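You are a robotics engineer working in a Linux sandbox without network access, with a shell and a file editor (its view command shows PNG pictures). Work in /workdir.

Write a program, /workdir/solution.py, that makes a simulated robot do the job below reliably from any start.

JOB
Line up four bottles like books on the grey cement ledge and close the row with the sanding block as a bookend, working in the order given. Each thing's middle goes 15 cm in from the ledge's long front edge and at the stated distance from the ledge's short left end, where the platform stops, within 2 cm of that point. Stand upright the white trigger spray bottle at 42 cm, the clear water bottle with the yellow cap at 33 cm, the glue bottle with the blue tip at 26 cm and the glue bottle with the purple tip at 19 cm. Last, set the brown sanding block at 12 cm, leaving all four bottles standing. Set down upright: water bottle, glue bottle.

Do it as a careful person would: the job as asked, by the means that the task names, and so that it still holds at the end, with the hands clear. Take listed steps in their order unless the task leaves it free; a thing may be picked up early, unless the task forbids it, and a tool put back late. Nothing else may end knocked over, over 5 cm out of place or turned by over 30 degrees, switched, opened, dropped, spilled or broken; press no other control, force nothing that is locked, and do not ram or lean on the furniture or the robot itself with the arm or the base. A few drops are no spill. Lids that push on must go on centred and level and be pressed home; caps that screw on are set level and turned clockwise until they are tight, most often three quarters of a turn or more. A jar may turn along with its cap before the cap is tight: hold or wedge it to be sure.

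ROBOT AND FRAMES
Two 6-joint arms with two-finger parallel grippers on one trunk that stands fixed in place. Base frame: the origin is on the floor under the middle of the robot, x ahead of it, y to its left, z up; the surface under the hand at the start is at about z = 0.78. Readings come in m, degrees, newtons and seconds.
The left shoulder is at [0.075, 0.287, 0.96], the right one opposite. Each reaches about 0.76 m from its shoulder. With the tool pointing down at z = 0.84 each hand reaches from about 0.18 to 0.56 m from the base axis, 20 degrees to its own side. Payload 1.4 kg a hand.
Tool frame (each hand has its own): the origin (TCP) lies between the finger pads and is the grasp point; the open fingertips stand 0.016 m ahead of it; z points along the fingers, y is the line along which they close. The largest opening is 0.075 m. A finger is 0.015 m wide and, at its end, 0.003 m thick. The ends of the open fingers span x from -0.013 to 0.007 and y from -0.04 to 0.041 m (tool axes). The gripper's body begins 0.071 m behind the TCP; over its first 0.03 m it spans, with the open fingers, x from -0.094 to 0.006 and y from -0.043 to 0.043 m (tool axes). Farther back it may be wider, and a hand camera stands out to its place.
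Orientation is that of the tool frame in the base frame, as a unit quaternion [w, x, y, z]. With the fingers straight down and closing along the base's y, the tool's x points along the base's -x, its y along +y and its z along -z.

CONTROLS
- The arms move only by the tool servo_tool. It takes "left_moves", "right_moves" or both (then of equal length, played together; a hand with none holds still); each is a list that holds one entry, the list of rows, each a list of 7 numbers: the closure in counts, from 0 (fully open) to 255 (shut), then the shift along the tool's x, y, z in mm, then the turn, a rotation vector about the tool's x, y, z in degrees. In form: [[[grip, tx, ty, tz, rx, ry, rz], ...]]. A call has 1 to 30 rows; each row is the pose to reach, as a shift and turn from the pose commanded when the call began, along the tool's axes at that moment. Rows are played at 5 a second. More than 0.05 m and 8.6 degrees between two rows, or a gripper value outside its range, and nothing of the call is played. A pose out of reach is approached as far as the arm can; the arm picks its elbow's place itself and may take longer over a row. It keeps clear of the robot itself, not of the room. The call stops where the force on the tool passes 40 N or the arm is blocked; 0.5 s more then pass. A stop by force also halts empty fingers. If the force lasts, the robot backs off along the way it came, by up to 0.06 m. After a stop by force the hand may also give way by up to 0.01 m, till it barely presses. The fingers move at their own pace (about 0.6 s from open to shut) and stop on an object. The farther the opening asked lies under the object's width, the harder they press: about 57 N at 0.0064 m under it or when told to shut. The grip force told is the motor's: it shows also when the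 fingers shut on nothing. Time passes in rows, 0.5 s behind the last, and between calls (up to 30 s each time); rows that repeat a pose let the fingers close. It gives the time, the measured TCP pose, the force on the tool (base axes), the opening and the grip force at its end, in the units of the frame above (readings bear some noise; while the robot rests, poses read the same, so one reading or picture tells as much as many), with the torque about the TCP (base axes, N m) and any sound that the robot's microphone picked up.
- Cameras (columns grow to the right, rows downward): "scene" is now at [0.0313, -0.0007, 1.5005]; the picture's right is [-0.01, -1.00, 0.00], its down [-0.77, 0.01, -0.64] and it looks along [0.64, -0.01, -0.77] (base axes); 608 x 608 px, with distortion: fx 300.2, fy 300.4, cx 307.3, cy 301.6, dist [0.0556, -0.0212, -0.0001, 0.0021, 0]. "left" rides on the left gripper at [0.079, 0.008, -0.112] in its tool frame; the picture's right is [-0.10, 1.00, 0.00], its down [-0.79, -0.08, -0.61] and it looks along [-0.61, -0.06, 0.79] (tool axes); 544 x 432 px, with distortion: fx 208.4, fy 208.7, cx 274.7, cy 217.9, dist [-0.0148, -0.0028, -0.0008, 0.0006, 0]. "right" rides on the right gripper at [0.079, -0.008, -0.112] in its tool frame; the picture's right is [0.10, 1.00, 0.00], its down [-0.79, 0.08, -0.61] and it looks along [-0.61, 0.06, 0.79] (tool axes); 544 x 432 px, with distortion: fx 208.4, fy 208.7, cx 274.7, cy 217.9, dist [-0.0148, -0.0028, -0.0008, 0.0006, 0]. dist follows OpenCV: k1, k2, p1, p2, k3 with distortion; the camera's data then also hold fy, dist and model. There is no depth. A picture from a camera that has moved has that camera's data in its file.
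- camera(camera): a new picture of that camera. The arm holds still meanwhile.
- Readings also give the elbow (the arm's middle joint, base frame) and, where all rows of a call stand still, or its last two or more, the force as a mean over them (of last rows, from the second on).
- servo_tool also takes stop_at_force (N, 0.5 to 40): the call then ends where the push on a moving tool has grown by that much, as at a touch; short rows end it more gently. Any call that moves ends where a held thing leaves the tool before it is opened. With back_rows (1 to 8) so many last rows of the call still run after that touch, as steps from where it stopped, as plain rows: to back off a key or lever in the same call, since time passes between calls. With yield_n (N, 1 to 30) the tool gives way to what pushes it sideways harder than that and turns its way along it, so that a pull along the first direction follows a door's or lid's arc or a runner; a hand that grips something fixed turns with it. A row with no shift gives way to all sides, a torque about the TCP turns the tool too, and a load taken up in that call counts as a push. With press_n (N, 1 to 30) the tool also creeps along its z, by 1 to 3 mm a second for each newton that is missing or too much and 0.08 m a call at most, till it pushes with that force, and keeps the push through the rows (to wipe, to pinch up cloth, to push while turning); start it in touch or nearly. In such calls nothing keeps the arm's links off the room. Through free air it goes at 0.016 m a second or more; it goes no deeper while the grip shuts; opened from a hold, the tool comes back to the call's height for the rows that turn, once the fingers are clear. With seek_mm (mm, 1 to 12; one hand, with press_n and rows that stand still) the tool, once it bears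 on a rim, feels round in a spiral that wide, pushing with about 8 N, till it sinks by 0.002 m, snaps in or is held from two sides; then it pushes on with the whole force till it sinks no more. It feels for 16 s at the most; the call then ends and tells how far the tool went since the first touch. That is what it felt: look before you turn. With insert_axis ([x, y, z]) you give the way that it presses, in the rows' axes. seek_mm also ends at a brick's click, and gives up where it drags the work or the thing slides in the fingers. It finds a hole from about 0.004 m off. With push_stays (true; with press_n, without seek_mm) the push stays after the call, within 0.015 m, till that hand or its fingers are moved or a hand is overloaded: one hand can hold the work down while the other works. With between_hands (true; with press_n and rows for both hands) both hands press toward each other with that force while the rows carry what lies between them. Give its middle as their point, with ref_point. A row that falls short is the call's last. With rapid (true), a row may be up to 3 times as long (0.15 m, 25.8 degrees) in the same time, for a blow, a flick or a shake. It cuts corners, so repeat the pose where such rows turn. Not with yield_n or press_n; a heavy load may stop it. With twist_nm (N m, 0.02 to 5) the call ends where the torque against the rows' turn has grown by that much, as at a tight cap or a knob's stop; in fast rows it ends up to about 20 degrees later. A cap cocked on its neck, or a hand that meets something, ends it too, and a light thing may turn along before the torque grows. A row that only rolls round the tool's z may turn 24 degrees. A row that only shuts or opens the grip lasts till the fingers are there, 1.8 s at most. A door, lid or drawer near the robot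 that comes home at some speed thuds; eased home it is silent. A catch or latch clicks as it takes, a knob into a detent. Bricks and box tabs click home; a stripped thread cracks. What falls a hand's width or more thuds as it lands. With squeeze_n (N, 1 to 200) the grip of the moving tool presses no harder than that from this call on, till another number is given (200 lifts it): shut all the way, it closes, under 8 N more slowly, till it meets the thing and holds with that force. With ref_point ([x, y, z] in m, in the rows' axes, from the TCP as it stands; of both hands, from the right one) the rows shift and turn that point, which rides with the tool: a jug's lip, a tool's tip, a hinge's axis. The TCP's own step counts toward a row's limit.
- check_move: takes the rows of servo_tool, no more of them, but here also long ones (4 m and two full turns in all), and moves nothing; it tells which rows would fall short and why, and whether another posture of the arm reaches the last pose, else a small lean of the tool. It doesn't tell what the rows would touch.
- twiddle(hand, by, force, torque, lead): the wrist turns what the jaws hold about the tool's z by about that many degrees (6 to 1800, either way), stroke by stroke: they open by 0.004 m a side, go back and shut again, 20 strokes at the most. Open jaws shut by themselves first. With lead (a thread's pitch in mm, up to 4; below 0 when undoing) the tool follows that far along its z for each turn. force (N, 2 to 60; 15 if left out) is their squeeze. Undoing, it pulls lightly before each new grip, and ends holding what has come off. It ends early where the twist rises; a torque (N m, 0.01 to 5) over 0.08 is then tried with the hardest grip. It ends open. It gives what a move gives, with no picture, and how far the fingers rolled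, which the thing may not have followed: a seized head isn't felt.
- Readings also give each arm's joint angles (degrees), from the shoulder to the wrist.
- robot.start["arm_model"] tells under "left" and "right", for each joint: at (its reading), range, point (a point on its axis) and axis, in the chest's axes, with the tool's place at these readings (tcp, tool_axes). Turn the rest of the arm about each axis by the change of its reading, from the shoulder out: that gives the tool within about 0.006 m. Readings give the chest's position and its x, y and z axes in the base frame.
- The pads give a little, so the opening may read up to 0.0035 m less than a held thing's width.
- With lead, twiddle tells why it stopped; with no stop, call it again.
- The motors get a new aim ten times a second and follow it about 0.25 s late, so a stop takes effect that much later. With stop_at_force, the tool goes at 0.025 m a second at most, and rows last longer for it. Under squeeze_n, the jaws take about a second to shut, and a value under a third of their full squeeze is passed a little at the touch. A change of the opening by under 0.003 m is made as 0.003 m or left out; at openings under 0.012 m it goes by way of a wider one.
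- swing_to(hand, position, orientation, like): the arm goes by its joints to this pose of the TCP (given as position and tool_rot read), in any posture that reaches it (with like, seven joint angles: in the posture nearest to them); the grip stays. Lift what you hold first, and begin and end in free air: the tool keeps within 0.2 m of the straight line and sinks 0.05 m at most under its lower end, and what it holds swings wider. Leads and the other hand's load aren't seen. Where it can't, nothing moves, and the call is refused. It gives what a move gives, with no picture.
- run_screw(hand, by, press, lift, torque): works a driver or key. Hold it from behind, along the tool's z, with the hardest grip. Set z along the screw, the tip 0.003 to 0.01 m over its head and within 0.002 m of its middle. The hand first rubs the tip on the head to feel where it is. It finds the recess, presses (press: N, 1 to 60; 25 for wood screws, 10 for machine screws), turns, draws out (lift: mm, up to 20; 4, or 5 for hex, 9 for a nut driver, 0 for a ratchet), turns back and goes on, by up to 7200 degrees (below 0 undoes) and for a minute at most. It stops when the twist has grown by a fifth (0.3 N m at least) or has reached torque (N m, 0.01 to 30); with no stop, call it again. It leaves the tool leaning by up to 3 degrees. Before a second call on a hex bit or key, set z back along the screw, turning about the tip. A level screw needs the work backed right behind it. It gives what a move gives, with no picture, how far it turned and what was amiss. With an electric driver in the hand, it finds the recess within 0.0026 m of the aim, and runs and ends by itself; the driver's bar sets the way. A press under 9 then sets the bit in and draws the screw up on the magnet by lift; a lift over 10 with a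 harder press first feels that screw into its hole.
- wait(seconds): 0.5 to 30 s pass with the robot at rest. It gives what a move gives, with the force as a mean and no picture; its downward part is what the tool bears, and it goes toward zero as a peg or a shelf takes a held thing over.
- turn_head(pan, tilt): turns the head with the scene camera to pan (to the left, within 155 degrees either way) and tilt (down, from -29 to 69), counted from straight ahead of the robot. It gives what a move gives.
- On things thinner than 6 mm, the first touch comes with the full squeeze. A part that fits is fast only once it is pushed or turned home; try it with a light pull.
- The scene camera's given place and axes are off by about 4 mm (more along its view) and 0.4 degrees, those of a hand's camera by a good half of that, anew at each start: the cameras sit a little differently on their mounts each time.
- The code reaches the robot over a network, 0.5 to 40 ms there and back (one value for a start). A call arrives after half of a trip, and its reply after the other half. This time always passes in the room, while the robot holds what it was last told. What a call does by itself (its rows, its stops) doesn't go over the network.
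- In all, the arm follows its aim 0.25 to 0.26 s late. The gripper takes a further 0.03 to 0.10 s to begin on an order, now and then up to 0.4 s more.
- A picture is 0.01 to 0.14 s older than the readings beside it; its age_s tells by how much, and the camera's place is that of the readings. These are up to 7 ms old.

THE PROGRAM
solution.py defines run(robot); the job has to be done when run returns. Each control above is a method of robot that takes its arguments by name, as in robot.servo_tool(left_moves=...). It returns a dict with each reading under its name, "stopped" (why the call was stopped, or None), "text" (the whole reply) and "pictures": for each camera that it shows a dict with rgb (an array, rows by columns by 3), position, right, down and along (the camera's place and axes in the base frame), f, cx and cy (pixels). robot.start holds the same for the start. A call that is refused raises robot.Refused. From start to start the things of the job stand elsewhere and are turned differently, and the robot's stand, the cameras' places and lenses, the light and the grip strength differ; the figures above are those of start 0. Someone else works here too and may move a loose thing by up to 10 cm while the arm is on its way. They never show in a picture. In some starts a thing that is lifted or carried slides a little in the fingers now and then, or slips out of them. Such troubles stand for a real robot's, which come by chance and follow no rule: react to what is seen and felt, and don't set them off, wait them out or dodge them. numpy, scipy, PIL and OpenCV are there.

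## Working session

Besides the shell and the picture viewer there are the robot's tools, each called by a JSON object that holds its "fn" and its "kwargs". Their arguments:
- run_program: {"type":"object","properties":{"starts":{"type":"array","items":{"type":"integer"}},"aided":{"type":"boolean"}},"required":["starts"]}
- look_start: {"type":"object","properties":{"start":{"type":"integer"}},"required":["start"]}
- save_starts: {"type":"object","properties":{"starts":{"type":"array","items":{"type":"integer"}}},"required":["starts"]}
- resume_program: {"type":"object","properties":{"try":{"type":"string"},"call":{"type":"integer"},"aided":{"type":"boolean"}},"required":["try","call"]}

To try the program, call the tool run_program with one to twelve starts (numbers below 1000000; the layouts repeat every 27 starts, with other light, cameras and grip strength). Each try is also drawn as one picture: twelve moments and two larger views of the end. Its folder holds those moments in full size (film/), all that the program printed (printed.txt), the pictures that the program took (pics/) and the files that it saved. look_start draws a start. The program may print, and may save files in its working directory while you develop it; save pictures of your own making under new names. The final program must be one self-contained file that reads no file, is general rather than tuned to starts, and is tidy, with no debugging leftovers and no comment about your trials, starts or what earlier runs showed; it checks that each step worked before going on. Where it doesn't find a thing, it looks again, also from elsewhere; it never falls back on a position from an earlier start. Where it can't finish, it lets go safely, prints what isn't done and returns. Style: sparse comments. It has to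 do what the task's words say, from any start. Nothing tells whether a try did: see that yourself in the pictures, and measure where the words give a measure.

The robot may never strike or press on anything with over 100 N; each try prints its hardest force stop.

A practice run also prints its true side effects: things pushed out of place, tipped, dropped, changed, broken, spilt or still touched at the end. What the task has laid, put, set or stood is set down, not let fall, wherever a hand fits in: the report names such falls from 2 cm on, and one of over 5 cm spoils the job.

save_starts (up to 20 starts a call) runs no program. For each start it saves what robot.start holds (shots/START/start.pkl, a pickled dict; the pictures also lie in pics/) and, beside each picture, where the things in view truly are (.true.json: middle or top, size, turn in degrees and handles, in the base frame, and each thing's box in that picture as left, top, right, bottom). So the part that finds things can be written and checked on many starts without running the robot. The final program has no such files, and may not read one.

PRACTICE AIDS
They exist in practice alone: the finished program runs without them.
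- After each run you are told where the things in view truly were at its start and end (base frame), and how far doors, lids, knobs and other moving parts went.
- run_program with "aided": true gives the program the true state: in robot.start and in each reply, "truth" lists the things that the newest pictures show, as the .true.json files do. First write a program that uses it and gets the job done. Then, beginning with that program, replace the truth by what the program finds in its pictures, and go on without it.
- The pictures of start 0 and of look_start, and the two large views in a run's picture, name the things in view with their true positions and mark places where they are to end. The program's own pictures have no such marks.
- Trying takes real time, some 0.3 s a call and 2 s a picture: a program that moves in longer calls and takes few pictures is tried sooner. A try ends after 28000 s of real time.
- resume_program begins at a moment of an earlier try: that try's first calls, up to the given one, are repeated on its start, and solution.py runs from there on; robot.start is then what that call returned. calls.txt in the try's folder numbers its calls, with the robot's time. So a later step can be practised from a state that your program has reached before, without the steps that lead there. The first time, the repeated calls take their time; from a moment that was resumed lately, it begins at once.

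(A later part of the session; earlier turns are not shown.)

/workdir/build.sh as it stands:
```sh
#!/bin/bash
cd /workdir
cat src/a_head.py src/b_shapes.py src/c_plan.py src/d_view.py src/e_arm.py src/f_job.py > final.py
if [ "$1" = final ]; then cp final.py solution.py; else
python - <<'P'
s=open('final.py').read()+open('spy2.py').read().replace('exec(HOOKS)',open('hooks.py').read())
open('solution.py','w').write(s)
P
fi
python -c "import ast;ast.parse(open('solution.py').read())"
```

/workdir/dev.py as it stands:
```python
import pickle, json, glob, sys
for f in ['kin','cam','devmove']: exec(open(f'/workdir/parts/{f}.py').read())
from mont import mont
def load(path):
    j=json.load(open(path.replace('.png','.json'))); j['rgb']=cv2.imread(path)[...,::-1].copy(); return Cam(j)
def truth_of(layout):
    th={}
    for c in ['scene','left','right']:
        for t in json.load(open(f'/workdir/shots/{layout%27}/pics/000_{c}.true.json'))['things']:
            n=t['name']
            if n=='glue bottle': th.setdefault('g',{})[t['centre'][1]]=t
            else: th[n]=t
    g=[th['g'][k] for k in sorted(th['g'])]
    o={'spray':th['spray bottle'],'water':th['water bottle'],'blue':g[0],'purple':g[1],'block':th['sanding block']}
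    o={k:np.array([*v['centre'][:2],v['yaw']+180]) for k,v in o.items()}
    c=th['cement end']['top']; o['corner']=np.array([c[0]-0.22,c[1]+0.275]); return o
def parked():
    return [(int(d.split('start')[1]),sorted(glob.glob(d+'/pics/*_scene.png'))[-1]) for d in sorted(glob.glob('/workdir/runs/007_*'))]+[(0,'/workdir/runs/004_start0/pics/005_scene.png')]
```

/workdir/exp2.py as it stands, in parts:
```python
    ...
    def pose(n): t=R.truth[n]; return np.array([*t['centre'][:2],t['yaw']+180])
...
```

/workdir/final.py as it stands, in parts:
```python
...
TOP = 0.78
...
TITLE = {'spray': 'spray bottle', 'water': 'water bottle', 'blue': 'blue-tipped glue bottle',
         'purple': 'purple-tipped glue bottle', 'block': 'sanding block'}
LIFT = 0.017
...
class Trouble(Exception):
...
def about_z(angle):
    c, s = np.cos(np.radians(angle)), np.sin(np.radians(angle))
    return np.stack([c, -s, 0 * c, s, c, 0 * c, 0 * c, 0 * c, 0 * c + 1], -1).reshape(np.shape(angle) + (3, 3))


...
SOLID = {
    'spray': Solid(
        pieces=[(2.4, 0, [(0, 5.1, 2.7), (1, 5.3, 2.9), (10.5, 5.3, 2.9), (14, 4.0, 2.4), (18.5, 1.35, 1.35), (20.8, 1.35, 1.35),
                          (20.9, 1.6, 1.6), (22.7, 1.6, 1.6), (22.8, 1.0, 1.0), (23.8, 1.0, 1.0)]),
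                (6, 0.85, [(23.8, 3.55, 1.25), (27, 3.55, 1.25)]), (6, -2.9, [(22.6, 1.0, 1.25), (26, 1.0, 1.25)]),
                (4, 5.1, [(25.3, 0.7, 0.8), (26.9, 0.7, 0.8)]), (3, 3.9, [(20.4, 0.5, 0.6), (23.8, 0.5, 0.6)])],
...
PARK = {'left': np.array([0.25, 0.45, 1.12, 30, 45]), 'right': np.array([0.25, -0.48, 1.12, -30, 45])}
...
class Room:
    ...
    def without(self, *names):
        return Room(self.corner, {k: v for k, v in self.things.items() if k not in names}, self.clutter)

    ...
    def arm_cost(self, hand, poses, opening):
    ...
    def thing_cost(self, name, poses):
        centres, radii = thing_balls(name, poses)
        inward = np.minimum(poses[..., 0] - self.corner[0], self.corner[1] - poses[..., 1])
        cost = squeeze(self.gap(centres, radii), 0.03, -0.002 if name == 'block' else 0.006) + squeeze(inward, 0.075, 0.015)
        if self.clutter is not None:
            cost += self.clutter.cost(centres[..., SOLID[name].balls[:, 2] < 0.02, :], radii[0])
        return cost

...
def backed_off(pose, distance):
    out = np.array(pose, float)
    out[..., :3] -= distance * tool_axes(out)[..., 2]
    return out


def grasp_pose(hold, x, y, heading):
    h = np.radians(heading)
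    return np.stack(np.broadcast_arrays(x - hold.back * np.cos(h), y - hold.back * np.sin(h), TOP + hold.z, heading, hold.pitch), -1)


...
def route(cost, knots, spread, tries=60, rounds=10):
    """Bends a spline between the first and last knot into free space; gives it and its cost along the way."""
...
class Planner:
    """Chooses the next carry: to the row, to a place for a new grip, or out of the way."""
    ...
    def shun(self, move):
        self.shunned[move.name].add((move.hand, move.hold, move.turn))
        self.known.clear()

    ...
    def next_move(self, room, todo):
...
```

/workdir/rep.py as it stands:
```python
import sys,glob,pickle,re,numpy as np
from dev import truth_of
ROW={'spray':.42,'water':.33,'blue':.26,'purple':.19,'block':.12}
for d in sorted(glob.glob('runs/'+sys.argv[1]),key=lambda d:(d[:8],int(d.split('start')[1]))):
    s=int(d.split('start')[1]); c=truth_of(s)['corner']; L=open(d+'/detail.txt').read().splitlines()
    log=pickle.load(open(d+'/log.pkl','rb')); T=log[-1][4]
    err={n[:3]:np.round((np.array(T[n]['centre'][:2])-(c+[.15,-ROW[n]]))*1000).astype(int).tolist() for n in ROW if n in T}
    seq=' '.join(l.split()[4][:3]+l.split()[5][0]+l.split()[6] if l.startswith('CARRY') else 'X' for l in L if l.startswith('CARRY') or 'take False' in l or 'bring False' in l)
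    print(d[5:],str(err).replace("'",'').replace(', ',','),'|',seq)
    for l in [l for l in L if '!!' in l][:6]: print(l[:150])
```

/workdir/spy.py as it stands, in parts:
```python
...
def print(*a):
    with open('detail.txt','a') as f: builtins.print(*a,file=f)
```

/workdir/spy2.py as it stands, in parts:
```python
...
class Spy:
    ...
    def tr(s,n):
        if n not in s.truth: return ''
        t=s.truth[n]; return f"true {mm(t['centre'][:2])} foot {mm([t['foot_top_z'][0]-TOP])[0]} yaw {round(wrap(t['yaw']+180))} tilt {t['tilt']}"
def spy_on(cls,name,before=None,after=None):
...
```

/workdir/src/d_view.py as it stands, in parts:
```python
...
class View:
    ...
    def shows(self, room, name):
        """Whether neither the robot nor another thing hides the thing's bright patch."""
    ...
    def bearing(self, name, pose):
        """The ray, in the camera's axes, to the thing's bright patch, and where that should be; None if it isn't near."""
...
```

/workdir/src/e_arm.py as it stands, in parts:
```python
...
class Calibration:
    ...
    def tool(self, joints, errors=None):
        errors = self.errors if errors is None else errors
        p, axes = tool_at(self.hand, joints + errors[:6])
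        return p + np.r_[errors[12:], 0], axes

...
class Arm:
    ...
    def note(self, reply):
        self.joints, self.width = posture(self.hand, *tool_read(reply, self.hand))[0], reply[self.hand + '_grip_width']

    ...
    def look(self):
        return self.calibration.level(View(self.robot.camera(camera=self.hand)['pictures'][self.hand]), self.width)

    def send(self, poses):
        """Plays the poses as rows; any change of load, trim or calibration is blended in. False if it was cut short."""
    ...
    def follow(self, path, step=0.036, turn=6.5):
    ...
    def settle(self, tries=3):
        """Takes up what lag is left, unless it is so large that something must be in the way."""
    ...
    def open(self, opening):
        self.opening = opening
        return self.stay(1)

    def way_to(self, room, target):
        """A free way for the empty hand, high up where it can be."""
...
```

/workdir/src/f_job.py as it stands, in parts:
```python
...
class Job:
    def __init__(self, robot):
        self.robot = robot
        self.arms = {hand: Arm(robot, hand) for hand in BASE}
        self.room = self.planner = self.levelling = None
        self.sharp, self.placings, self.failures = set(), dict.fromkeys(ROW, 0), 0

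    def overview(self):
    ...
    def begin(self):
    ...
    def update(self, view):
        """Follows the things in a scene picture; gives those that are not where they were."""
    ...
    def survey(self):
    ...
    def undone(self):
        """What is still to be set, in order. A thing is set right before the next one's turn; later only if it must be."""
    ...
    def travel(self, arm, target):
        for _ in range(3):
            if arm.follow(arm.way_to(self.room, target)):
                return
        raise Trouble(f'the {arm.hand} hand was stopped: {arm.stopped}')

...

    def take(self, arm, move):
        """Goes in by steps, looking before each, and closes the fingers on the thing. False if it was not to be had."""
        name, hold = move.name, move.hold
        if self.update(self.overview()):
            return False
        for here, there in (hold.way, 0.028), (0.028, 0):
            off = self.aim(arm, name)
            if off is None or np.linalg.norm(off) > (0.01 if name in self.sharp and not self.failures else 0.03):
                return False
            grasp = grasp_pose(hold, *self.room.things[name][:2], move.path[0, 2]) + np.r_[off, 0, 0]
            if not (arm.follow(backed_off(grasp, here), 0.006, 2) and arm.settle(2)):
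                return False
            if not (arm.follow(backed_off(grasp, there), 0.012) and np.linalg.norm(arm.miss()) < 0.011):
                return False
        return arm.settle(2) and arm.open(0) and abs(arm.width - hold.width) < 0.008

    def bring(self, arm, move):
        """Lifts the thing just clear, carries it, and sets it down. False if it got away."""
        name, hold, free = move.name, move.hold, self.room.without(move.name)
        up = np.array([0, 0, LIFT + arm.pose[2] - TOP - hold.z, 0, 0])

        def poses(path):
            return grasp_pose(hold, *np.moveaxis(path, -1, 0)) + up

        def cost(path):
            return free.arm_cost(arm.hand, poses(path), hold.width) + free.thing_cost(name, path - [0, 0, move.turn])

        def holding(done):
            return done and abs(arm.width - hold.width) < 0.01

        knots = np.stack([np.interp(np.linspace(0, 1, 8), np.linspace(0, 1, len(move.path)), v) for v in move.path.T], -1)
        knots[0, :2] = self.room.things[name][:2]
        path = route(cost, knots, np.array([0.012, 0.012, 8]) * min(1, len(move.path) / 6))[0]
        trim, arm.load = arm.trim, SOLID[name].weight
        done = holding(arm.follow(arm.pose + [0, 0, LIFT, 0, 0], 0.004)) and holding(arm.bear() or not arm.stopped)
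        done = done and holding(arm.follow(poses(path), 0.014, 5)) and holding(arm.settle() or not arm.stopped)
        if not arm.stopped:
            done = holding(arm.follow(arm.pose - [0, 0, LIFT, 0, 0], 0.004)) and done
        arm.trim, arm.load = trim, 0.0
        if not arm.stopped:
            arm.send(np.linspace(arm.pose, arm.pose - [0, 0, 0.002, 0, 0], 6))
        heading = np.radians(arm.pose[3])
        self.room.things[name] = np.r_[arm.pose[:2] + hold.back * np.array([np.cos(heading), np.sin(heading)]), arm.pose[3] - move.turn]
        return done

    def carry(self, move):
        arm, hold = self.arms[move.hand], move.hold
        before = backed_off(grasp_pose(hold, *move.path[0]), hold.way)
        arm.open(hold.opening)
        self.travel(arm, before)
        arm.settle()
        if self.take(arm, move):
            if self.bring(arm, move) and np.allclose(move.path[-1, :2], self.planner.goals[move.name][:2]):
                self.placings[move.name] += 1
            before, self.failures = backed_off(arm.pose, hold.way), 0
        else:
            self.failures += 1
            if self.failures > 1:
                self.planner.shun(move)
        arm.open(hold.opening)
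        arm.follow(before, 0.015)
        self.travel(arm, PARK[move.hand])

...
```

```bash
cd /workdir; grep -B3 -A14 "block moved" runs/016_start7/detail.txt | cut -c1-170; python - <<'E'
s=open('src/f_job.py').read()
a=s.index("    def carry(self"); 
s=s[:a]+'''    def withdraw(self, arm, hold):
        arm.open(hold.opening)
        arm.follow(backed_off(arm.pose, hold.way), 0.015)
        self.travel(arm, PARK[arm.hand])

    def carry(self, move):
        arm, hold = self.arms[move.hand], move.hold
        arm.open(hold.opening)
        way = arm.way_to(self.room, backed_off(grasp_pose(hold, *move.path[0]), hold.way))
        if self.approach(arm, move.name, way) and self.take(arm, move):
            self.failures, self.holding = 0, move
            if self.bring(arm, move) and np.allclose(move.path[-1, :2], self.planner.goals[move.name][:2]):
                self.placings[move.name] += 1
            self.holding = None
            self.withdraw(arm, hold)
        else:
            self.failures += 1
            if self.failures > 1:
                self.planner.shun(move)
            arm.open(hold.opening)
            reached = np.linalg.norm(way[:, :3] - arm.pose[:3], axis=1).argmin()
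            if not arm.follow(way[reached::-1], 0.02):
                self.travel(arm, PARK[arm.hand])

    def work(self):
        self.begin()
        for _ in range(30):
            self.survey()
            todo = self.undone()
            if not todo:
                return
            lost = [name for name in todo if name not in self.room.things]
            if lost:
                raise Trouble(f"the {TITLE[lost[0]]} wasn't found standing on the ledge")
            move = self.planner.next_move(self.room, todo)
            if move is None:
                self.planner = Planner(self.planner.goals)
                move = self.planner.next_move(self.room, todo)
            if move is None:
                raise Trouble(f'no way was found to bring the {TITLE[todo[0]]}')
            self.carry(move)
        raise Trouble('too many tries')

    def give_up(self):
        """Sets down what is held, right where it is, and takes the hands away."""
        if self.holding:
            arm, hold = self.arms[self.holding.hand], self.holding.hold
            self.set_down(arm, self.holding)
            self.withdraw(arm, hold)
        for hand, arm in self.arms.items():
            if self.room and np.linalg.norm(arm.pose[:3] - PARK[hand][:3]) > 0.03:
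                arm.open(0.075)
                self.travel(arm, PARK[hand])


def run(robot):
    job = Job(robot)
    for step in job.work, job.give_up:
        try:
            step()
            break
        except (Trouble, robot.Refused) as trouble:
            print('Stopped:', trouble)
    left = job.undone() if job.planner else list(ROW)
    print('Not done: ' + ', '.join(TITLE[name] for name in left) if left else 'The row is complete.')
'''
a=s.index("    def take(self")
s=s[:a]+'''    def approach(self, arm, name, way):
        """Follows the way to the thing, with a look before the last stretch. False if anything has been moved."""
        last = max((np.linalg.norm(way[:, :3] - way[-1, :3], axis=1) < 0.11).argmax(), 1)
        if not arm.follow(way[:last]) or self.update(self.overview()):
            return False
        view = arm.look()
        if view.shows(self.room, name) and view.bearing(name, self.room.things[name]) is None and not self.failures:
            return False
        if not arm.follow(way[last:], 0.025):
            return False
        arm.settle()
        return not self.update(self.overview())

'''+s[a:]
s=s.replace("""        name, hold = move.name, move.hold
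        if self.update(self.overview()):
            return False
""","""        name, hold = move.name, move.hold
""")
a=s.index("    def bring(self"); b=s.index("    def withdraw(self")
s=s[:a]+'''    def bring(self, arm, move):
        """Lifts the thing just clear, carries it, and sets it down. False if it got away."""
        name, hold, free = move.name, move.hold, self.room.without(move.name)
        self.standing = arm.pose[2], arm.trim
        up = np.array([0, 0, LIFT + arm.pose[2] - TOP - hold.z, 0, 0])

        def poses(path):
            return grasp_pose(hold, *np.moveaxis(path, -1, 0)) + up

        def cost(path):
            return free.arm_cost(arm.hand, poses(path), hold.width) + free.thing_cost(name, path - [0, 0, move.turn])

        def held():
            return not arm.stopped and abs(arm.width - hold.width) < 0.01

        knots = np.stack([np.interp(np.linspace(0, 1, 8), np.linspace(0, 1, len(move.path)), v) for v in move.path.T], -1)
        knots[0, :2] = self.room.things[name][:2]
        path = route(cost, knots, np.array([0.012, 0.012, 8]) * min(1, len(move.path) / 6))[0]
        arm.load = SOLID[name].weight
        for step in (lambda: arm.follow(arm.pose + [0, 0, LIFT, 0, 0], 0.004), arm.bear,
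                     lambda: arm.follow(poses(path), 0.014, 5), arm.settle):
            step()
            if not held():
                break
        arrived = held()
        self.set_down(arm, move)
        return arrived and held()

    def set_down(self, arm, move):
        height, trim = self.standing
        if not arm.stopped:
            arm.follow(np.r_[arm.pose[:2], height, arm.pose[3:]], 0.004)
        arm.trim, arm.load = trim, 0.0
        if not arm.stopped:
            arm.send(np.linspace(arm.pose, arm.pose - [0, 0, 0.002, 0, 0], 6))
        place = arm.pose[:2] + move.hold.back * about_z(arm.pose[3])[:2, 0]
        self.room.things[move.name] = np.r_[place, arm.pose[3] - move.turn]

'''+s[b:]
s=s.replace("self.room = self.planner = self.levelling = None","self.room = self.planner = self.levelling = self.holding = self.standing = None")
open('src/f_job.py','w').write(s)
s=open('hooks.py').read()
s+='''
spy_on(Job,'approach',after=lambda j,r,arm,n,way: r or note('  approach False',SPY.tr(n)))
SLIDE=[]
def _slide(a,r,poses):
    if SPY.held and 'bring' in SPY.tag and not a.stopped:
        t=SPY.truth[SPY.held]; p,A=a.calibration.tool(a.joints); c=np.array(t['centre'])
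        SLIDE.append((round((p[2]-c[2])*1000),round((t['foot_top_z'][0]-TOP)*1000),t['tilt']))
spy_on(Arm,'send',after=_slide)
spy_on(Job,'bring',before=lambda *a: SLIDE.clear(),after=lambda *a: SLIDE and note('  slide',[s[0]-SLIDE[0][0] for s in SLIDE],'foot',[s[1] for s in SLIDE],'tilt',max(s[2] for s in SLIDE)))
'''
open('hooks.py','w').write(s)
s=open('rep.py').read()
s=s.replace("or 'bring False' in l","or 'bring False' in l or 'approach False' in l")
s+='''    for l in L:
        if l.startswith('  slide'):
            v=eval(l.split('slide')[1].split('foot')[0])
            if max(v)>4 or int(l.split()[-1])>3: print(l.replace(', ',','))
'''
open('rep.py','w').write(s)
E
./build.sh
```

```text
  left at true [489, 161] foot 0 yaw -4 tilt 0
survey t356 {'spray': [5, -3, 0], 'water': [2, -3, 0], 'blue': [4, -2, 0], 'purple': [3, -2, 4], 'block': [2, -1, 0]} err {'spray': 7, 'water': 3, 'blue': 2, 'purple': 2}
CARRY call 204 t356 block left 40 turn 0 [462, 289] -73 -> [493, 241] -90 cost 1.7
   !! block moved [-65, -4, 0] tilt 0 in /carry/travel call 206 t 362.1
  aim None n 38 miss [-1, -1, -1] errs [-0.1, -1.1, 1.2, -2.8, 0.2, 1.5] [-4, -1]
  take False width 0.0747 miss [-1, -1, -1] true [395, 286] foot 0 yaw 107 tilt 0
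  left at true [395, 286] foot 0 yaw 107 tilt 0
survey t372 {'spray': [5, -3, 0], 'water': [3, -3, 0], 'blue': [4, -2, 0], 'purple': [3, -2, 4], 'block': [5, -1, 1]} err {'spray': 7, 'water': 3, 'blue': 2, 'purple': 2}
CARRY call 215 t372 block left 40 turn 0 [400, 285] -72 -> [493, 241] -90 cost 2.1
  aim [-1, 0, 1] n 40 miss [-1, 1, 1] errs [0.0, -1.1, 1.2, -2.9, 0.0, 1.5] [-4, -1]
  aim [-1, 0, 0] n 42 miss [0, -1, 1] errs [0.0, -1.1, 1.2, -2.9, 0.0, 1.4] [-4, -1]
  take True width 0.0611 miss [-1, -2, 0] true [393, 285] foot 0 yaw 108 tilt 0
  bear True 0.5 miss [0, -1, 0] true [393, 285] foot 17 yaw 108 tilt 0
  bring True width 0.0611 miss [-1, -1, 5] true [488, 241] foot 0 yaw 90 tilt 0 believed [5, 0, 0]
  left at true [488, 241] foot 0 yaw 90 tilt 0
survey t405 {'spray': [5, -5, -1], 'water': [3, -3, 0], 'blue': [3, -2, 0], 'purple': [3, -2, 4], 'block': [0, 0, 0]} err {'spray': 8, 'water': 3, 'blue': 2, 'purple': 2,
```

{"fn": "run_program", "kwargs": {"starts": [8,9,10,11,12,13,14,15], "aided": true}}

```text
start 8: the program ran to its end; ended at 424 s after 274 calls; force stops 0; side effects: none; picture: runs/017_start8/film.png
truly, at the start (base frame, m): spray bottle middle [0.526, -0.161, 0.915], turned -90.0 degrees; cement end top [0.56, 0.08, 0.78], turned -90.0 degrees; water bottle middle [0.62, -0.12, 0.886], turned -90.0 degrees; glue bottle middle [0.63, -0.01, 0.867], turned -90.0 degrees; glue bottle middle [0.63, 0.1, 0.867], turned -90.0 degrees; sanding block middle [0.405, 0.182, 0.795], turned -90.0 degrees; paint brush middle [0.48, -0.35, 0.788], turned 0.0 degrees; spray bottle trigger middle [0.526, -0.124, 1.005], turned to -0.0 degrees (shut 0.0, open 20.0); lid middle [0.62, -0.12, 0.99], turned -90.0 degrees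; rubber stamp middle [0.66, -0.41, 0.819], turned -75.0 degrees
truly, at the end (base frame, m): spray bottle middle [0.489, -0.065, 0.915], turned 0.0 degrees; cement end top [0.56, 0.08, 0.78], turned -90.0 degrees; water bottle middle [0.493, 0.025, 0.886], turned -149.0 degrees; glue bottle middle [0.491, 0.096, 0.867], turned -174.0 degrees; glue bottle middle [0.49, 0.16, 0.868], turned 171.0 degrees; sanding block middle [0.49, 0.242, 0.795], turned -89.0 degrees; paint brush middle [0.48, -0.35, 0.788], turned 0.0 degrees
truly, parts that move: spray bottle trigger turns from 0 (shut) to 20 (open) degrees: -0 at the start, -0 to -0 on the way, -0 at the end
The row is complete.
calls 274 time 424 cpu 66

start 9: the program ran to its end; ended at 443 s after 271 calls; force stops 0; side effects: none; picture: runs/017_start9/film.png
truly, at the start (base frame, m): spray bottle middle [0.468, -0.192, 0.915], turned -90.0 degrees; cement end top [0.56, 0.08, 0.78], turned -90.0 degrees; water bottle middle [0.596, -0.103, 0.886], turned -2.0 degrees; glue bottle middle [0.63, -0.01, 0.867], turned -90.0 degrees; glue bottle middle [0.63, 0.1, 0.867], turned -90.0 degrees; sanding block middle [0.393, 0.005, 0.795], turned -90.0 degrees; paint brush middle [0.48, -0.35, 0.788], turned 0.0 degrees; spray bottle trigger middle [0.468, -0.155, 1.005], turned to -0.0 degrees (shut 0.0, open 20.0); lid middle [0.596, -0.103, 0.99], turned -2.0 degrees; rubber stamp middle [0.66, -0.41, 0.819], turned -75.0 degrees
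truly, at the end (base frame, m): spray bottle middle [0.489, -0.058, 0.915], turned -1.0 degrees; cement end top [0.56, 0.08, 0.78], turned -90.0 degrees; water bottle middle [0.488, 0.026, 0.886], turned -75.0 degrees; glue bottle middle [0.486, 0.102, 0.868], turned -177.0 degrees; glue bottle middle [0.487, 0.163, 0.868], turned 175.0 degrees; sanding block middle [0.491, 0.243, 0.795], turned -90.0 degrees; paint brush middle [0.48, -0.35, 0.788], turned 0.0 degrees
truly, parts that move: spray bottle trigger turns from 0 (shut) to 20 (open) degrees: -0 at the start, -0 to -0 on the way, -0 at the end
The row is complete.
calls 271 time 443 cpu 82

start 10: the program ran to its end; ended at 436 s after 288 calls; force stops 0; side effects: none; picture: runs/017_start10/film.png
truly, at the start (base frame, m): spray bottle middle [0.522, -0.139, 0.915], turned -90.0 degrees; cement end top [0.56, 0.08, 0.78], turned -90.0 degrees; water bottle middle [0.62, -0.12, 0.886], turned -90.0 degrees; glue bottle middle [0.63, -0.01, 0.867], turned -90.0 degrees; glue bottle middle [0.63, 0.1, 0.867], turned -90.0 degrees; sanding block middle [0.395, 0.195, 0.795], turned -90.0 degrees; paint brush middle [0.48, -0.35, 0.788], turned 0.0 degrees; spray bottle trigger middle [0.522, -0.102, 1.005], turned to -0.0 degrees (shut 0.0, open 20.0); lid middle [0.62, -0.12, 0.99], turned -90.0 degrees; rubber stamp middle [0.66, -0.41, 0.819], turned -75.0 degrees
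truly, at the end (base frame, m): spray bottle middle [0.484, -0.062, 0.915], turned 0.0 degrees; water bottle middle [0.49, 0.024, 0.886], turned -149.0 degrees; glue bottle middle [0.49, 0.091, 0.867], turned 179.0 degrees; glue bottle middle [0.489, 0.156, 0.867], turned 171.0 degrees; sanding block middle [0.489, 0.238, 0.795], turned -90.0 degrees; paint brush middle [0.48, -0.35, 0.788], turned 0.0 degrees
truly, parts that move: spray bottle trigger turns from 0 (shut) to 20 (open) degrees: -0 at the start, -0 to -0 on the way, -0 at the end
The row is complete.
calls 288 time 436 cpu 70

start 11: the program ran to its end; ended at 326 s after 208 calls; force stops 0; side effects: none; picture: runs/017_start11/film.png
truly, at the start (base frame, m): spray bottle middle [0.401, -0.197, 0.915], turned -90.0 degrees; cement end top [0.51, 0.08, 0.78], turned -90.0 degrees; water bottle middle [0.616, -0.094, 0.886], turned 93.0 degrees; glue bottle middle [0.58, -0.01, 0.867], turned -90.0 degrees; glue bottle middle [0.58, 0.1, 0.867], turned -90.0 degrees; sanding block middle [0.326, 0.11, 0.795], turned -90.0 degrees; paint brush middle [0.43, -0.35, 0.788], turned 0.0 degrees; spray bottle trigger middle [0.401, -0.16, 1.005], turned to -0.0 degrees (shut 0.0, open 20.0); lid middle [0.616, -0.094, 0.99], turned 93.0 degrees; rubber stamp middle [0.61, -0.41, 0.819], turned -75.0 degrees
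truly, at the end (base frame, m): spray bottle middle [0.441, -0.069, 0.915], turned 0.0 degrees; cement end top [0.51, 0.08, 0.78], turned -90.0 degrees; water bottle middle [0.441, 0.023, 0.886], turned 93.0 degrees; glue bottle middle [0.444, 0.095, 0.867], turned -179.0 degrees; glue bottle middle [0.44, 0.157, 0.867], turned 176.0 degrees; sanding block middle [0.441, 0.238, 0.795], turned -90.0 degrees; paint brush middle [0.43, -0.35, 0.788], turned 0.0 degrees; spray bottle trigger middle [0.404, -0.069, 1.005], turned to -0.0 degrees (shut 0.0, open 20.0)
truly, parts that move: spray bottle trigger turns from 0 (shut) to 20 (open) degrees: -0 at the start, -0 to -0 on the way, -0 at the end
The row is complete.
calls 208 time 326 cpu 51

start 12: the program ran to its end; ended at 353 s after 234 calls; force stops 0; side effects: none; picture: runs/017_start12/film.png
truly, at the start (base frame, m): spray bottle middle [0.379, -0.143, 0.915], turned -90.0 degrees; cement end top [0.51, 0.13, 0.78], turned -90.0 degrees; water bottle middle [0.561, -0.096, 0.886], turned -88.0 degrees; glue bottle middle [0.58, 0.04, 0.867], turned -90.0 degrees; glue bottle middle [0.58, 0.15, 0.867], turned -90.0 degrees; sanding block middle [0.329, 0.251, 0.795], turned -90.0 degrees; paint brush middle [0.43, -0.3, 0.788], turned 0.0 degrees; spray bottle trigger middle [0.379, -0.107, 1.005], turned to -0.0 degrees (shut 0.0, open 20.0); rubber stamp middle [0.61, -0.36, 0.819], turned -75.0 degrees; ink pad middle [0.64, -0.21, 0.788], turned -90.0 degrees; lid middle [0.561, -0.096, 0.99], turned -88.0 degrees; tile shard middle [0.791, -0.297, 0.775], turned -90.0 degrees; mortar lump middle [0.797, -0.226, 0.783], turned -90.0 degrees
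truly, at the end (base frame, m): spray bottle middle [0.437, -0.011, 0.915], turned -2.0 degrees; water bottle middle [0.439, 0.077, 0.886], turned -102.0 degrees; glue bottle middle [0.439, 0.152, 0.867], turned -180.0 degrees; glue bottle middle [0.442, 0.212, 0.867], turned -10.0 degrees; sanding block middle [0.445, 0.291, 0.795], turned -92.0 degrees; paint brush middle [0.43, -0.3, 0.788], turned 0.0 degrees; lid middle [0.439, 0.077, 0.99], turned -102.0 degrees
truly, parts that move: spray bottle trigger turns from 0 (shut) to 20 (open) degrees: -0 at the start, -0 to -0 on the way, -0 at the end
The row is complete.
calls 234 time 353 cpu 50

start 13: the program ran to its end; ended at 457 s after 300 calls; force stops 0; side effects: none; picture: runs/017_start13/film.png
truly, at the start (base frame, m): spray bottle middle [0.531, -0.277, 0.915], turned -90.0 degrees; cement end top [0.61, 0.03, 0.78], turned -90.0 degrees; water bottle middle [0.685, -0.141, 0.886], turned -5.0 degrees; glue bottle middle [0.68, -0.06, 0.867], turned -90.0 degrees; glue bottle middle [0.68, 0.05, 0.867], turned -90.0 degrees; sanding block middle [0.416, 0.057, 0.795], turned -90.0 degrees; spray bottle trigger middle [0.531, -0.24, 1.005], turned to -0.0 degrees (shut 0.0, open 20.0); paint brush middle [0.53, -0.4, 0.788], turned 0.0 degrees
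truly, at the end (base frame, m): spray bottle middle [0.54, -0.112, 0.915], turned 0.0 degrees; water bottle middle [0.544, -0.019, 0.886], turned -64.0 degrees; glue bottle middle [0.539, 0.046, 0.868], turned -173.0 degrees; glue bottle middle [0.538, 0.111, 0.867], turned 178.0 degrees; sanding block middle [0.541, 0.19, 0.795], turned -90.0 degrees; paint brush middle [0.53, -0.4, 0.788], turned 0.0 degrees
truly, parts that move: spray bottle trigger turns from 0 (shut) to 20 (open) degrees: -0 at the start, -0 to -0 on the way, -0 at the end
The row is complete.
calls 300 time 457 cpu 72

start 14: the program ran to its end; ended at 392 s after 238 calls; force stops 0; side effects: none; picture: runs/017_start14/film.png
truly, at the start (base frame, m): spray bottle middle [0.447, -0.157, 0.915], turned -90.0 degrees; cement end top [0.56, 0.08, 0.78], turned -90.0 degrees; water bottle middle [0.611, -0.097, 0.886], turned -89.0 degrees; glue bottle middle [0.63, -0.01, 0.867], turned -90.0 degrees; glue bottle middle [0.63, 0.1, 0.867], turned -90.0 degrees; sanding block middle [0.415, 0.163, 0.795], turned -90.0 degrees; paint brush middle [0.48, -0.35, 0.788], turned 0.0 degrees; spray bottle trigger middle [0.447, -0.121, 1.005], turned to -0.0 degrees (shut 0.0, open 20.0); ink pad middle [0.69, -0.26, 0.788], turned -90.0 degrees; rubber stamp middle [0.66, -0.41, 0.819], turned -75.0 degrees; lid middle [0.611, -0.097, 0.99], turned -89.0 degrees; tile shard middle [0.841, -0.347, 0.775], turned -90.0 degrees
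truly, at the end (base frame, m): spray bottle middle [0.488, -0.063, 0.915], turned 1.0 degrees; cement end top [0.56, 0.08, 0.78], turned -90.0 degrees; water bottle middle [0.495, 0.028, 0.886], turned -164.0 degrees; glue bottle middle [0.489, 0.092, 0.868], turned -179.0 degrees; glue bottle middle [0.489, 0.158, 0.868], turned 171.0 degrees; sanding block middle [0.492, 0.24, 0.795], turned -89.0 degrees; paint brush middle [0.48, -0.35, 0.788], turned 0.0 degrees
truly, parts that move: spray bottle trigger turns from 0 (shut) to 20 (open) degrees: -0 at the start, -0 to -0 on the way, -0 at the end
The row is complete.
calls 238 time 392 cpu 64

start 15: the program ran to its end; ended at 387 s after 237 calls; force stops 0; side effects: none; picture: runs/017_start15/film.png
truly, at the start (base frame, m): spray bottle middle [0.392, -0.22, 0.915], turned -90.0 degrees; cement end top [0.51, 0.08, 0.78], turned -90.0 degrees; water bottle middle [0.59, -0.101, 0.886], turned 1.0 degrees; glue bottle middle [0.58, -0.01, 0.867], turned -90.0 degrees; glue bottle middle [0.58, 0.1, 0.867], turned -90.0 degrees; sanding block middle [0.323, 0.084, 0.795], turned -90.0 degrees; paint brush middle [0.43, -0.35, 0.788], turned 0.0 degrees; ink pad middle [0.64, -0.26, 0.788], turned -90.0 degrees; rubber stamp middle [0.61, -0.41, 0.819], turned -75.0 degrees; spray bottle trigger middle [0.392, -0.184, 1.005], turned to -0.0 degrees (shut 0.0, open 20.0); lid middle [0.59, -0.101, 0.99], turned 0.0 degrees; tile shard middle [0.791, -0.347, 0.775], turned -90.0 degrees; mortar lump middle [0.797, -0.276, 0.783], turned -90.0 degrees; mortar lump middle [0.845, -0.341, 0.778], turned -90.0 degrees; tile shard middle [0.923, -0.216, 0.775], turned -90.0 degrees
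truly, at the end (base frame, m): spray bottle middle [0.444, -0.064, 0.915], turned -1.0 degrees; cement end top [0.51, 0.08, 0.78], turned -90.0 degrees; water bottle middle [0.44, 0.024, 0.886], turned 1.0 degrees; glue bottle middle [0.444, 0.099, 0.867], turned -180.0 degrees; glue bottle middle [0.44, 0.161, 0.867], turned 176.0 degrees; sanding block middle [0.446, 0.241, 0.795], turned -90.0 degrees; paint brush middle [0.43, -0.35, 0.788], turned 0.0 degrees
truly, parts that move: spray bottle trigger turns from 0 (shut) to 20 (open) degrees: -0 at the start, -0 to -0 on the way, -0 at the end
The row is complete.
calls 237 time 387 cpu 67
```

```bash
cd /workdir; python rep.py '017_*' | cut -c1-200
```

```text
017_start8 {spr: [-1,0],wat: [3,0],blu: [1,1],pur: [0,-5],blo: [0,7]} | blol40 blul65 sprr89 sprr62 watr65 blul50 purl65 purl50 blol40
017_start9 {spr: [-1,7],wat: [-2,1],blu: [-4,7],pur: [-3,-2],blo: [1,8]} | blol40 X blol40 blul65 sprr82 sprl62 watr65 blul50 purl65 purl50 blol40
   !! block moved [57, -11, 0] tilt 0 in /carry/approach/send call 17 t 42.2
017_start10 {spr: [-6,3],wat: [0,-1],blu: [0,-4],pur: [-1,-9],blo: [-1,3]} | blul65 X blul65 sprr89 sprr62 watr65 blul50 purl65 purl50 X purl50 blol40
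   !! STOP in /carry/bring/bring/bear/send call 35: stopped in row 1 (left hand): the held thing left the tool; the commanded pose is now the measured
   !! STOP in /carry/bring/bring/send call 234: stopped in row 7 (left hand): the held thing left the tool; the commanded pose is now the measured one
  slide [0,1,31] foot [2,8,0] tilt 2
  slide [0,0,2,1,2,1,1] foot [17,17,13,12,12,0,0] tilt 4
017_start11 {spr: [1,-4],wat: [1,-2],blu: [4,0],pur: [0,-8],blo: [1,3]} | blul50 sprl62 watl78 blul50 purl65 purl50 blol40
017_start12 {spr: [-3,4],wat: [-1,2],blu: [-1,7],pur: [2,-3],blo: [5,6]} | sprl62 sprl50 watr65 blul50 blul35 purl35 purl50 blol28
017_start13 {spr: [0,3],wat: [4,6],blu: [-1,1],pur: [-2,-4],blo: [1,5]} | blul78 X blur65 sprr89 sprr62 watr78 blul65 purl65 X purl65 purl50 blol40
   !! STOP in /carry/bring/bring/send call 31: stopped in row 7 (left hand): the held thing left the tool; the commanded pose is now the measured one
   !! STOP in /carry/bring/bring/bear/settle/send call 213: stopped in row 2 (left hand): the held thing left the tool; the commanded pose is now the 
017_start14 {spr: [-2,2],wat: [5,3],blu: [-1,-3],pur: [-1,-7],blo: [2,5]} | blol40 purl65 sprr82 sprr62 watr65 blul65 blul65 purl65 blol40
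017_start15 {spr: [4,1],wat: [0,-1],blu: [4,4],pur: [0,-4],blo: [6,6]} | blul50 sprl62 watr78 watl78 blul50 purl65 purl50 blol40
   !! block moved [4, 0, 0] tilt 0 in /carry/take/send call 226 t 365.5
```

```bash
cd /workdir; grep -B1 -A8 "CARRY.*block" runs/017_start15/detail.txt | cut -c1-190; grep -h "slide" runs/017_start1[03]/detail.txt | sed 's/, /,/g' | cut -c1-120; for s in 8 9 10 11 12 13 14 15; do awk '/CARRY.*block/{c=1} /left at/{c=0} c && /aim|take/' runs/017_start$s/detail.txt | awk '{printf "%s %s%s%s ", $1,$2,$3,$4}' ; echo; done
```

```text
survey t346 {'spray': [7, 0, 0], 'water': [3, 0, -1], 'blue': [4, 1, 0], 'purple': [5, 1, 4], 'block': [4, 1, 0]} err {'spray': 6, 'water': 4, 'blue': 5, 'purple': 2}
CARRY call 211 t346 block left 40 turn 0 [327, 85] -90 -> [446, 245] -90 cost 8.8
  aim [0, 0, 1] n 46 miss [0, 0, -1] errs [0.1, 0.6, -0.3, 0.0, 0.4, -0.7] [1, 0]
  aim [1, 0, 1] n 49 miss [1, 1, 0] errs [0.1, 0.5, -0.2, -0.1, 0.4, -0.6] [2, 1]
   !! block moved [4, 0, 0] tilt 0 in /carry/take/send call 226 t 365.5
  take True width 0.0612 miss [0, 0, 0] true [327, 84] foot 0 yaw 90 tilt 0
  bear True 0.5 miss [0, 0, -1] true [326, 83] foot 16 yaw 90 tilt 0
  bring True width 0.0612 miss [1, 0, -1] true [446, 241] foot 0 yaw 90 tilt 0 believed [0, 4, 0]
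  slide [0, -2, -2, -2, -2, -3, -2] foot [16, 18, 18, 18, 18, 4, 0] tilt 0
  left at true [446, 241] foot 0 yaw 90 tilt 0
  slide [0,1,31] foot [2,8,0] tilt 2
  slide [0,0,0,0,-1,-4,-3,-4,-4,-5] foot [3,6,13,15,14,21,19,18,2,0] tilt 2
  slide [0,0,0,0,-1,-1,-1,-3,-2,-3,-4] foot [-1,4,11,14,17,17,17,19,14,-1,0] tilt 2
  slide [0,0,0,0,0,1,1,1,0,1,-2] foot [5,11,11,13,14,16,20,19,16,0,0] tilt 2
  slide [0,-1,-1,0,-1,-1,-1,-1,0,-3,0,0,0,-1] foot [5,10,11,16,15,13,13,13,12,19,16,15,0,0] tilt 1
  slide [0,0,-1,-2,-2,-3] foot [12,16,18,17,1,0] tilt 1
  slide [0,-2,-2,-4,-3,-4,-4,-5] foot [4,10,14,23,22,17,1,0] tilt 1
  slide [0,-1,0,-1,-3,-3] foot [9,13,16,18,7,0] tilt 1
  slide [0,0,2,1,2,1,1] foot [17,17,13,12,12,0,0] tilt 4
  slide [0,-1,0,-1] foot [0,3,8,12] tilt 2
  slide [0,1,1,-1,0,-1,-1,-1,-3] foot [4,10,15,24,21,19,15,0,0] tilt 2
  slide [0,-1,0,-1,-1,0,-1,-1,-1,-5,-5,-5,-5,-8] foot [2,4,7,15,16,15,15,15,14,15,18,17,1,0] tilt 1
  slide [0,0,0,0,1,0,0,3,3,3,2,-2] foot [6,7,8,10,9,18,16,17,15,14,0,0] tilt 1
  slide [0,1,1,4,0,0,1,-1,-3] foot [0,8,11,15,21,18,13,0,0] tilt 2
  slide [0,0,0,1,0,3,3,3,2,1] foot [9,13,16,17,17,18,15,13,0,0] tilt 2
  slide [0,-1,-1] foot [1,4,10] tilt 2
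  slide [0,1,-1,1,-1,-4,-4,-4,-5,-5] foot [5,14,10,9,14,24,21,19,2,0] tilt 2
  slide [0,0,0,-1,0,-1,-1,0,-1,-3] foot [8,12,18,18,16,15,8,16,4,0] tilt 2
  slide [0,-1,-3,-3,-4,-3,-3] foot [14,17,22,18,18,3,0] tilt 1
aim [0,0,0] aim [0,0,0] take Truewidth0.0611 aim [-1,1,-3] aim [0,1,-2] take Truewidth0.0611 
aim Nonen4 take Falsewidth0.075 aim [-2,0,1] aim [0,0,0] take Truewidth0.0614 aim [0,1,-2] aim [-1,1,-3] take Truewidth0.0612 
aim [1,1,-1] aim [1,0,-1] take Truewidth0.061 
aim [-2,0,1] aim [-1,0,0] take Truewidth0.0611 
aim [1,0,0] aim [1,0,0] take Truewidth0.0616 
aim [1,0,1] aim [1,0,1] take Truewidth0.0612 
aim [-1,0,-1] aim [-1,0,0] take Truewidth0.0612 aim [0,2,-3] aim [0,1,-3] take Truewidth0.0612 
aim [0,0,1] aim [1,0,1] !! blockmoved[4, take Truewidth0.0612 
```

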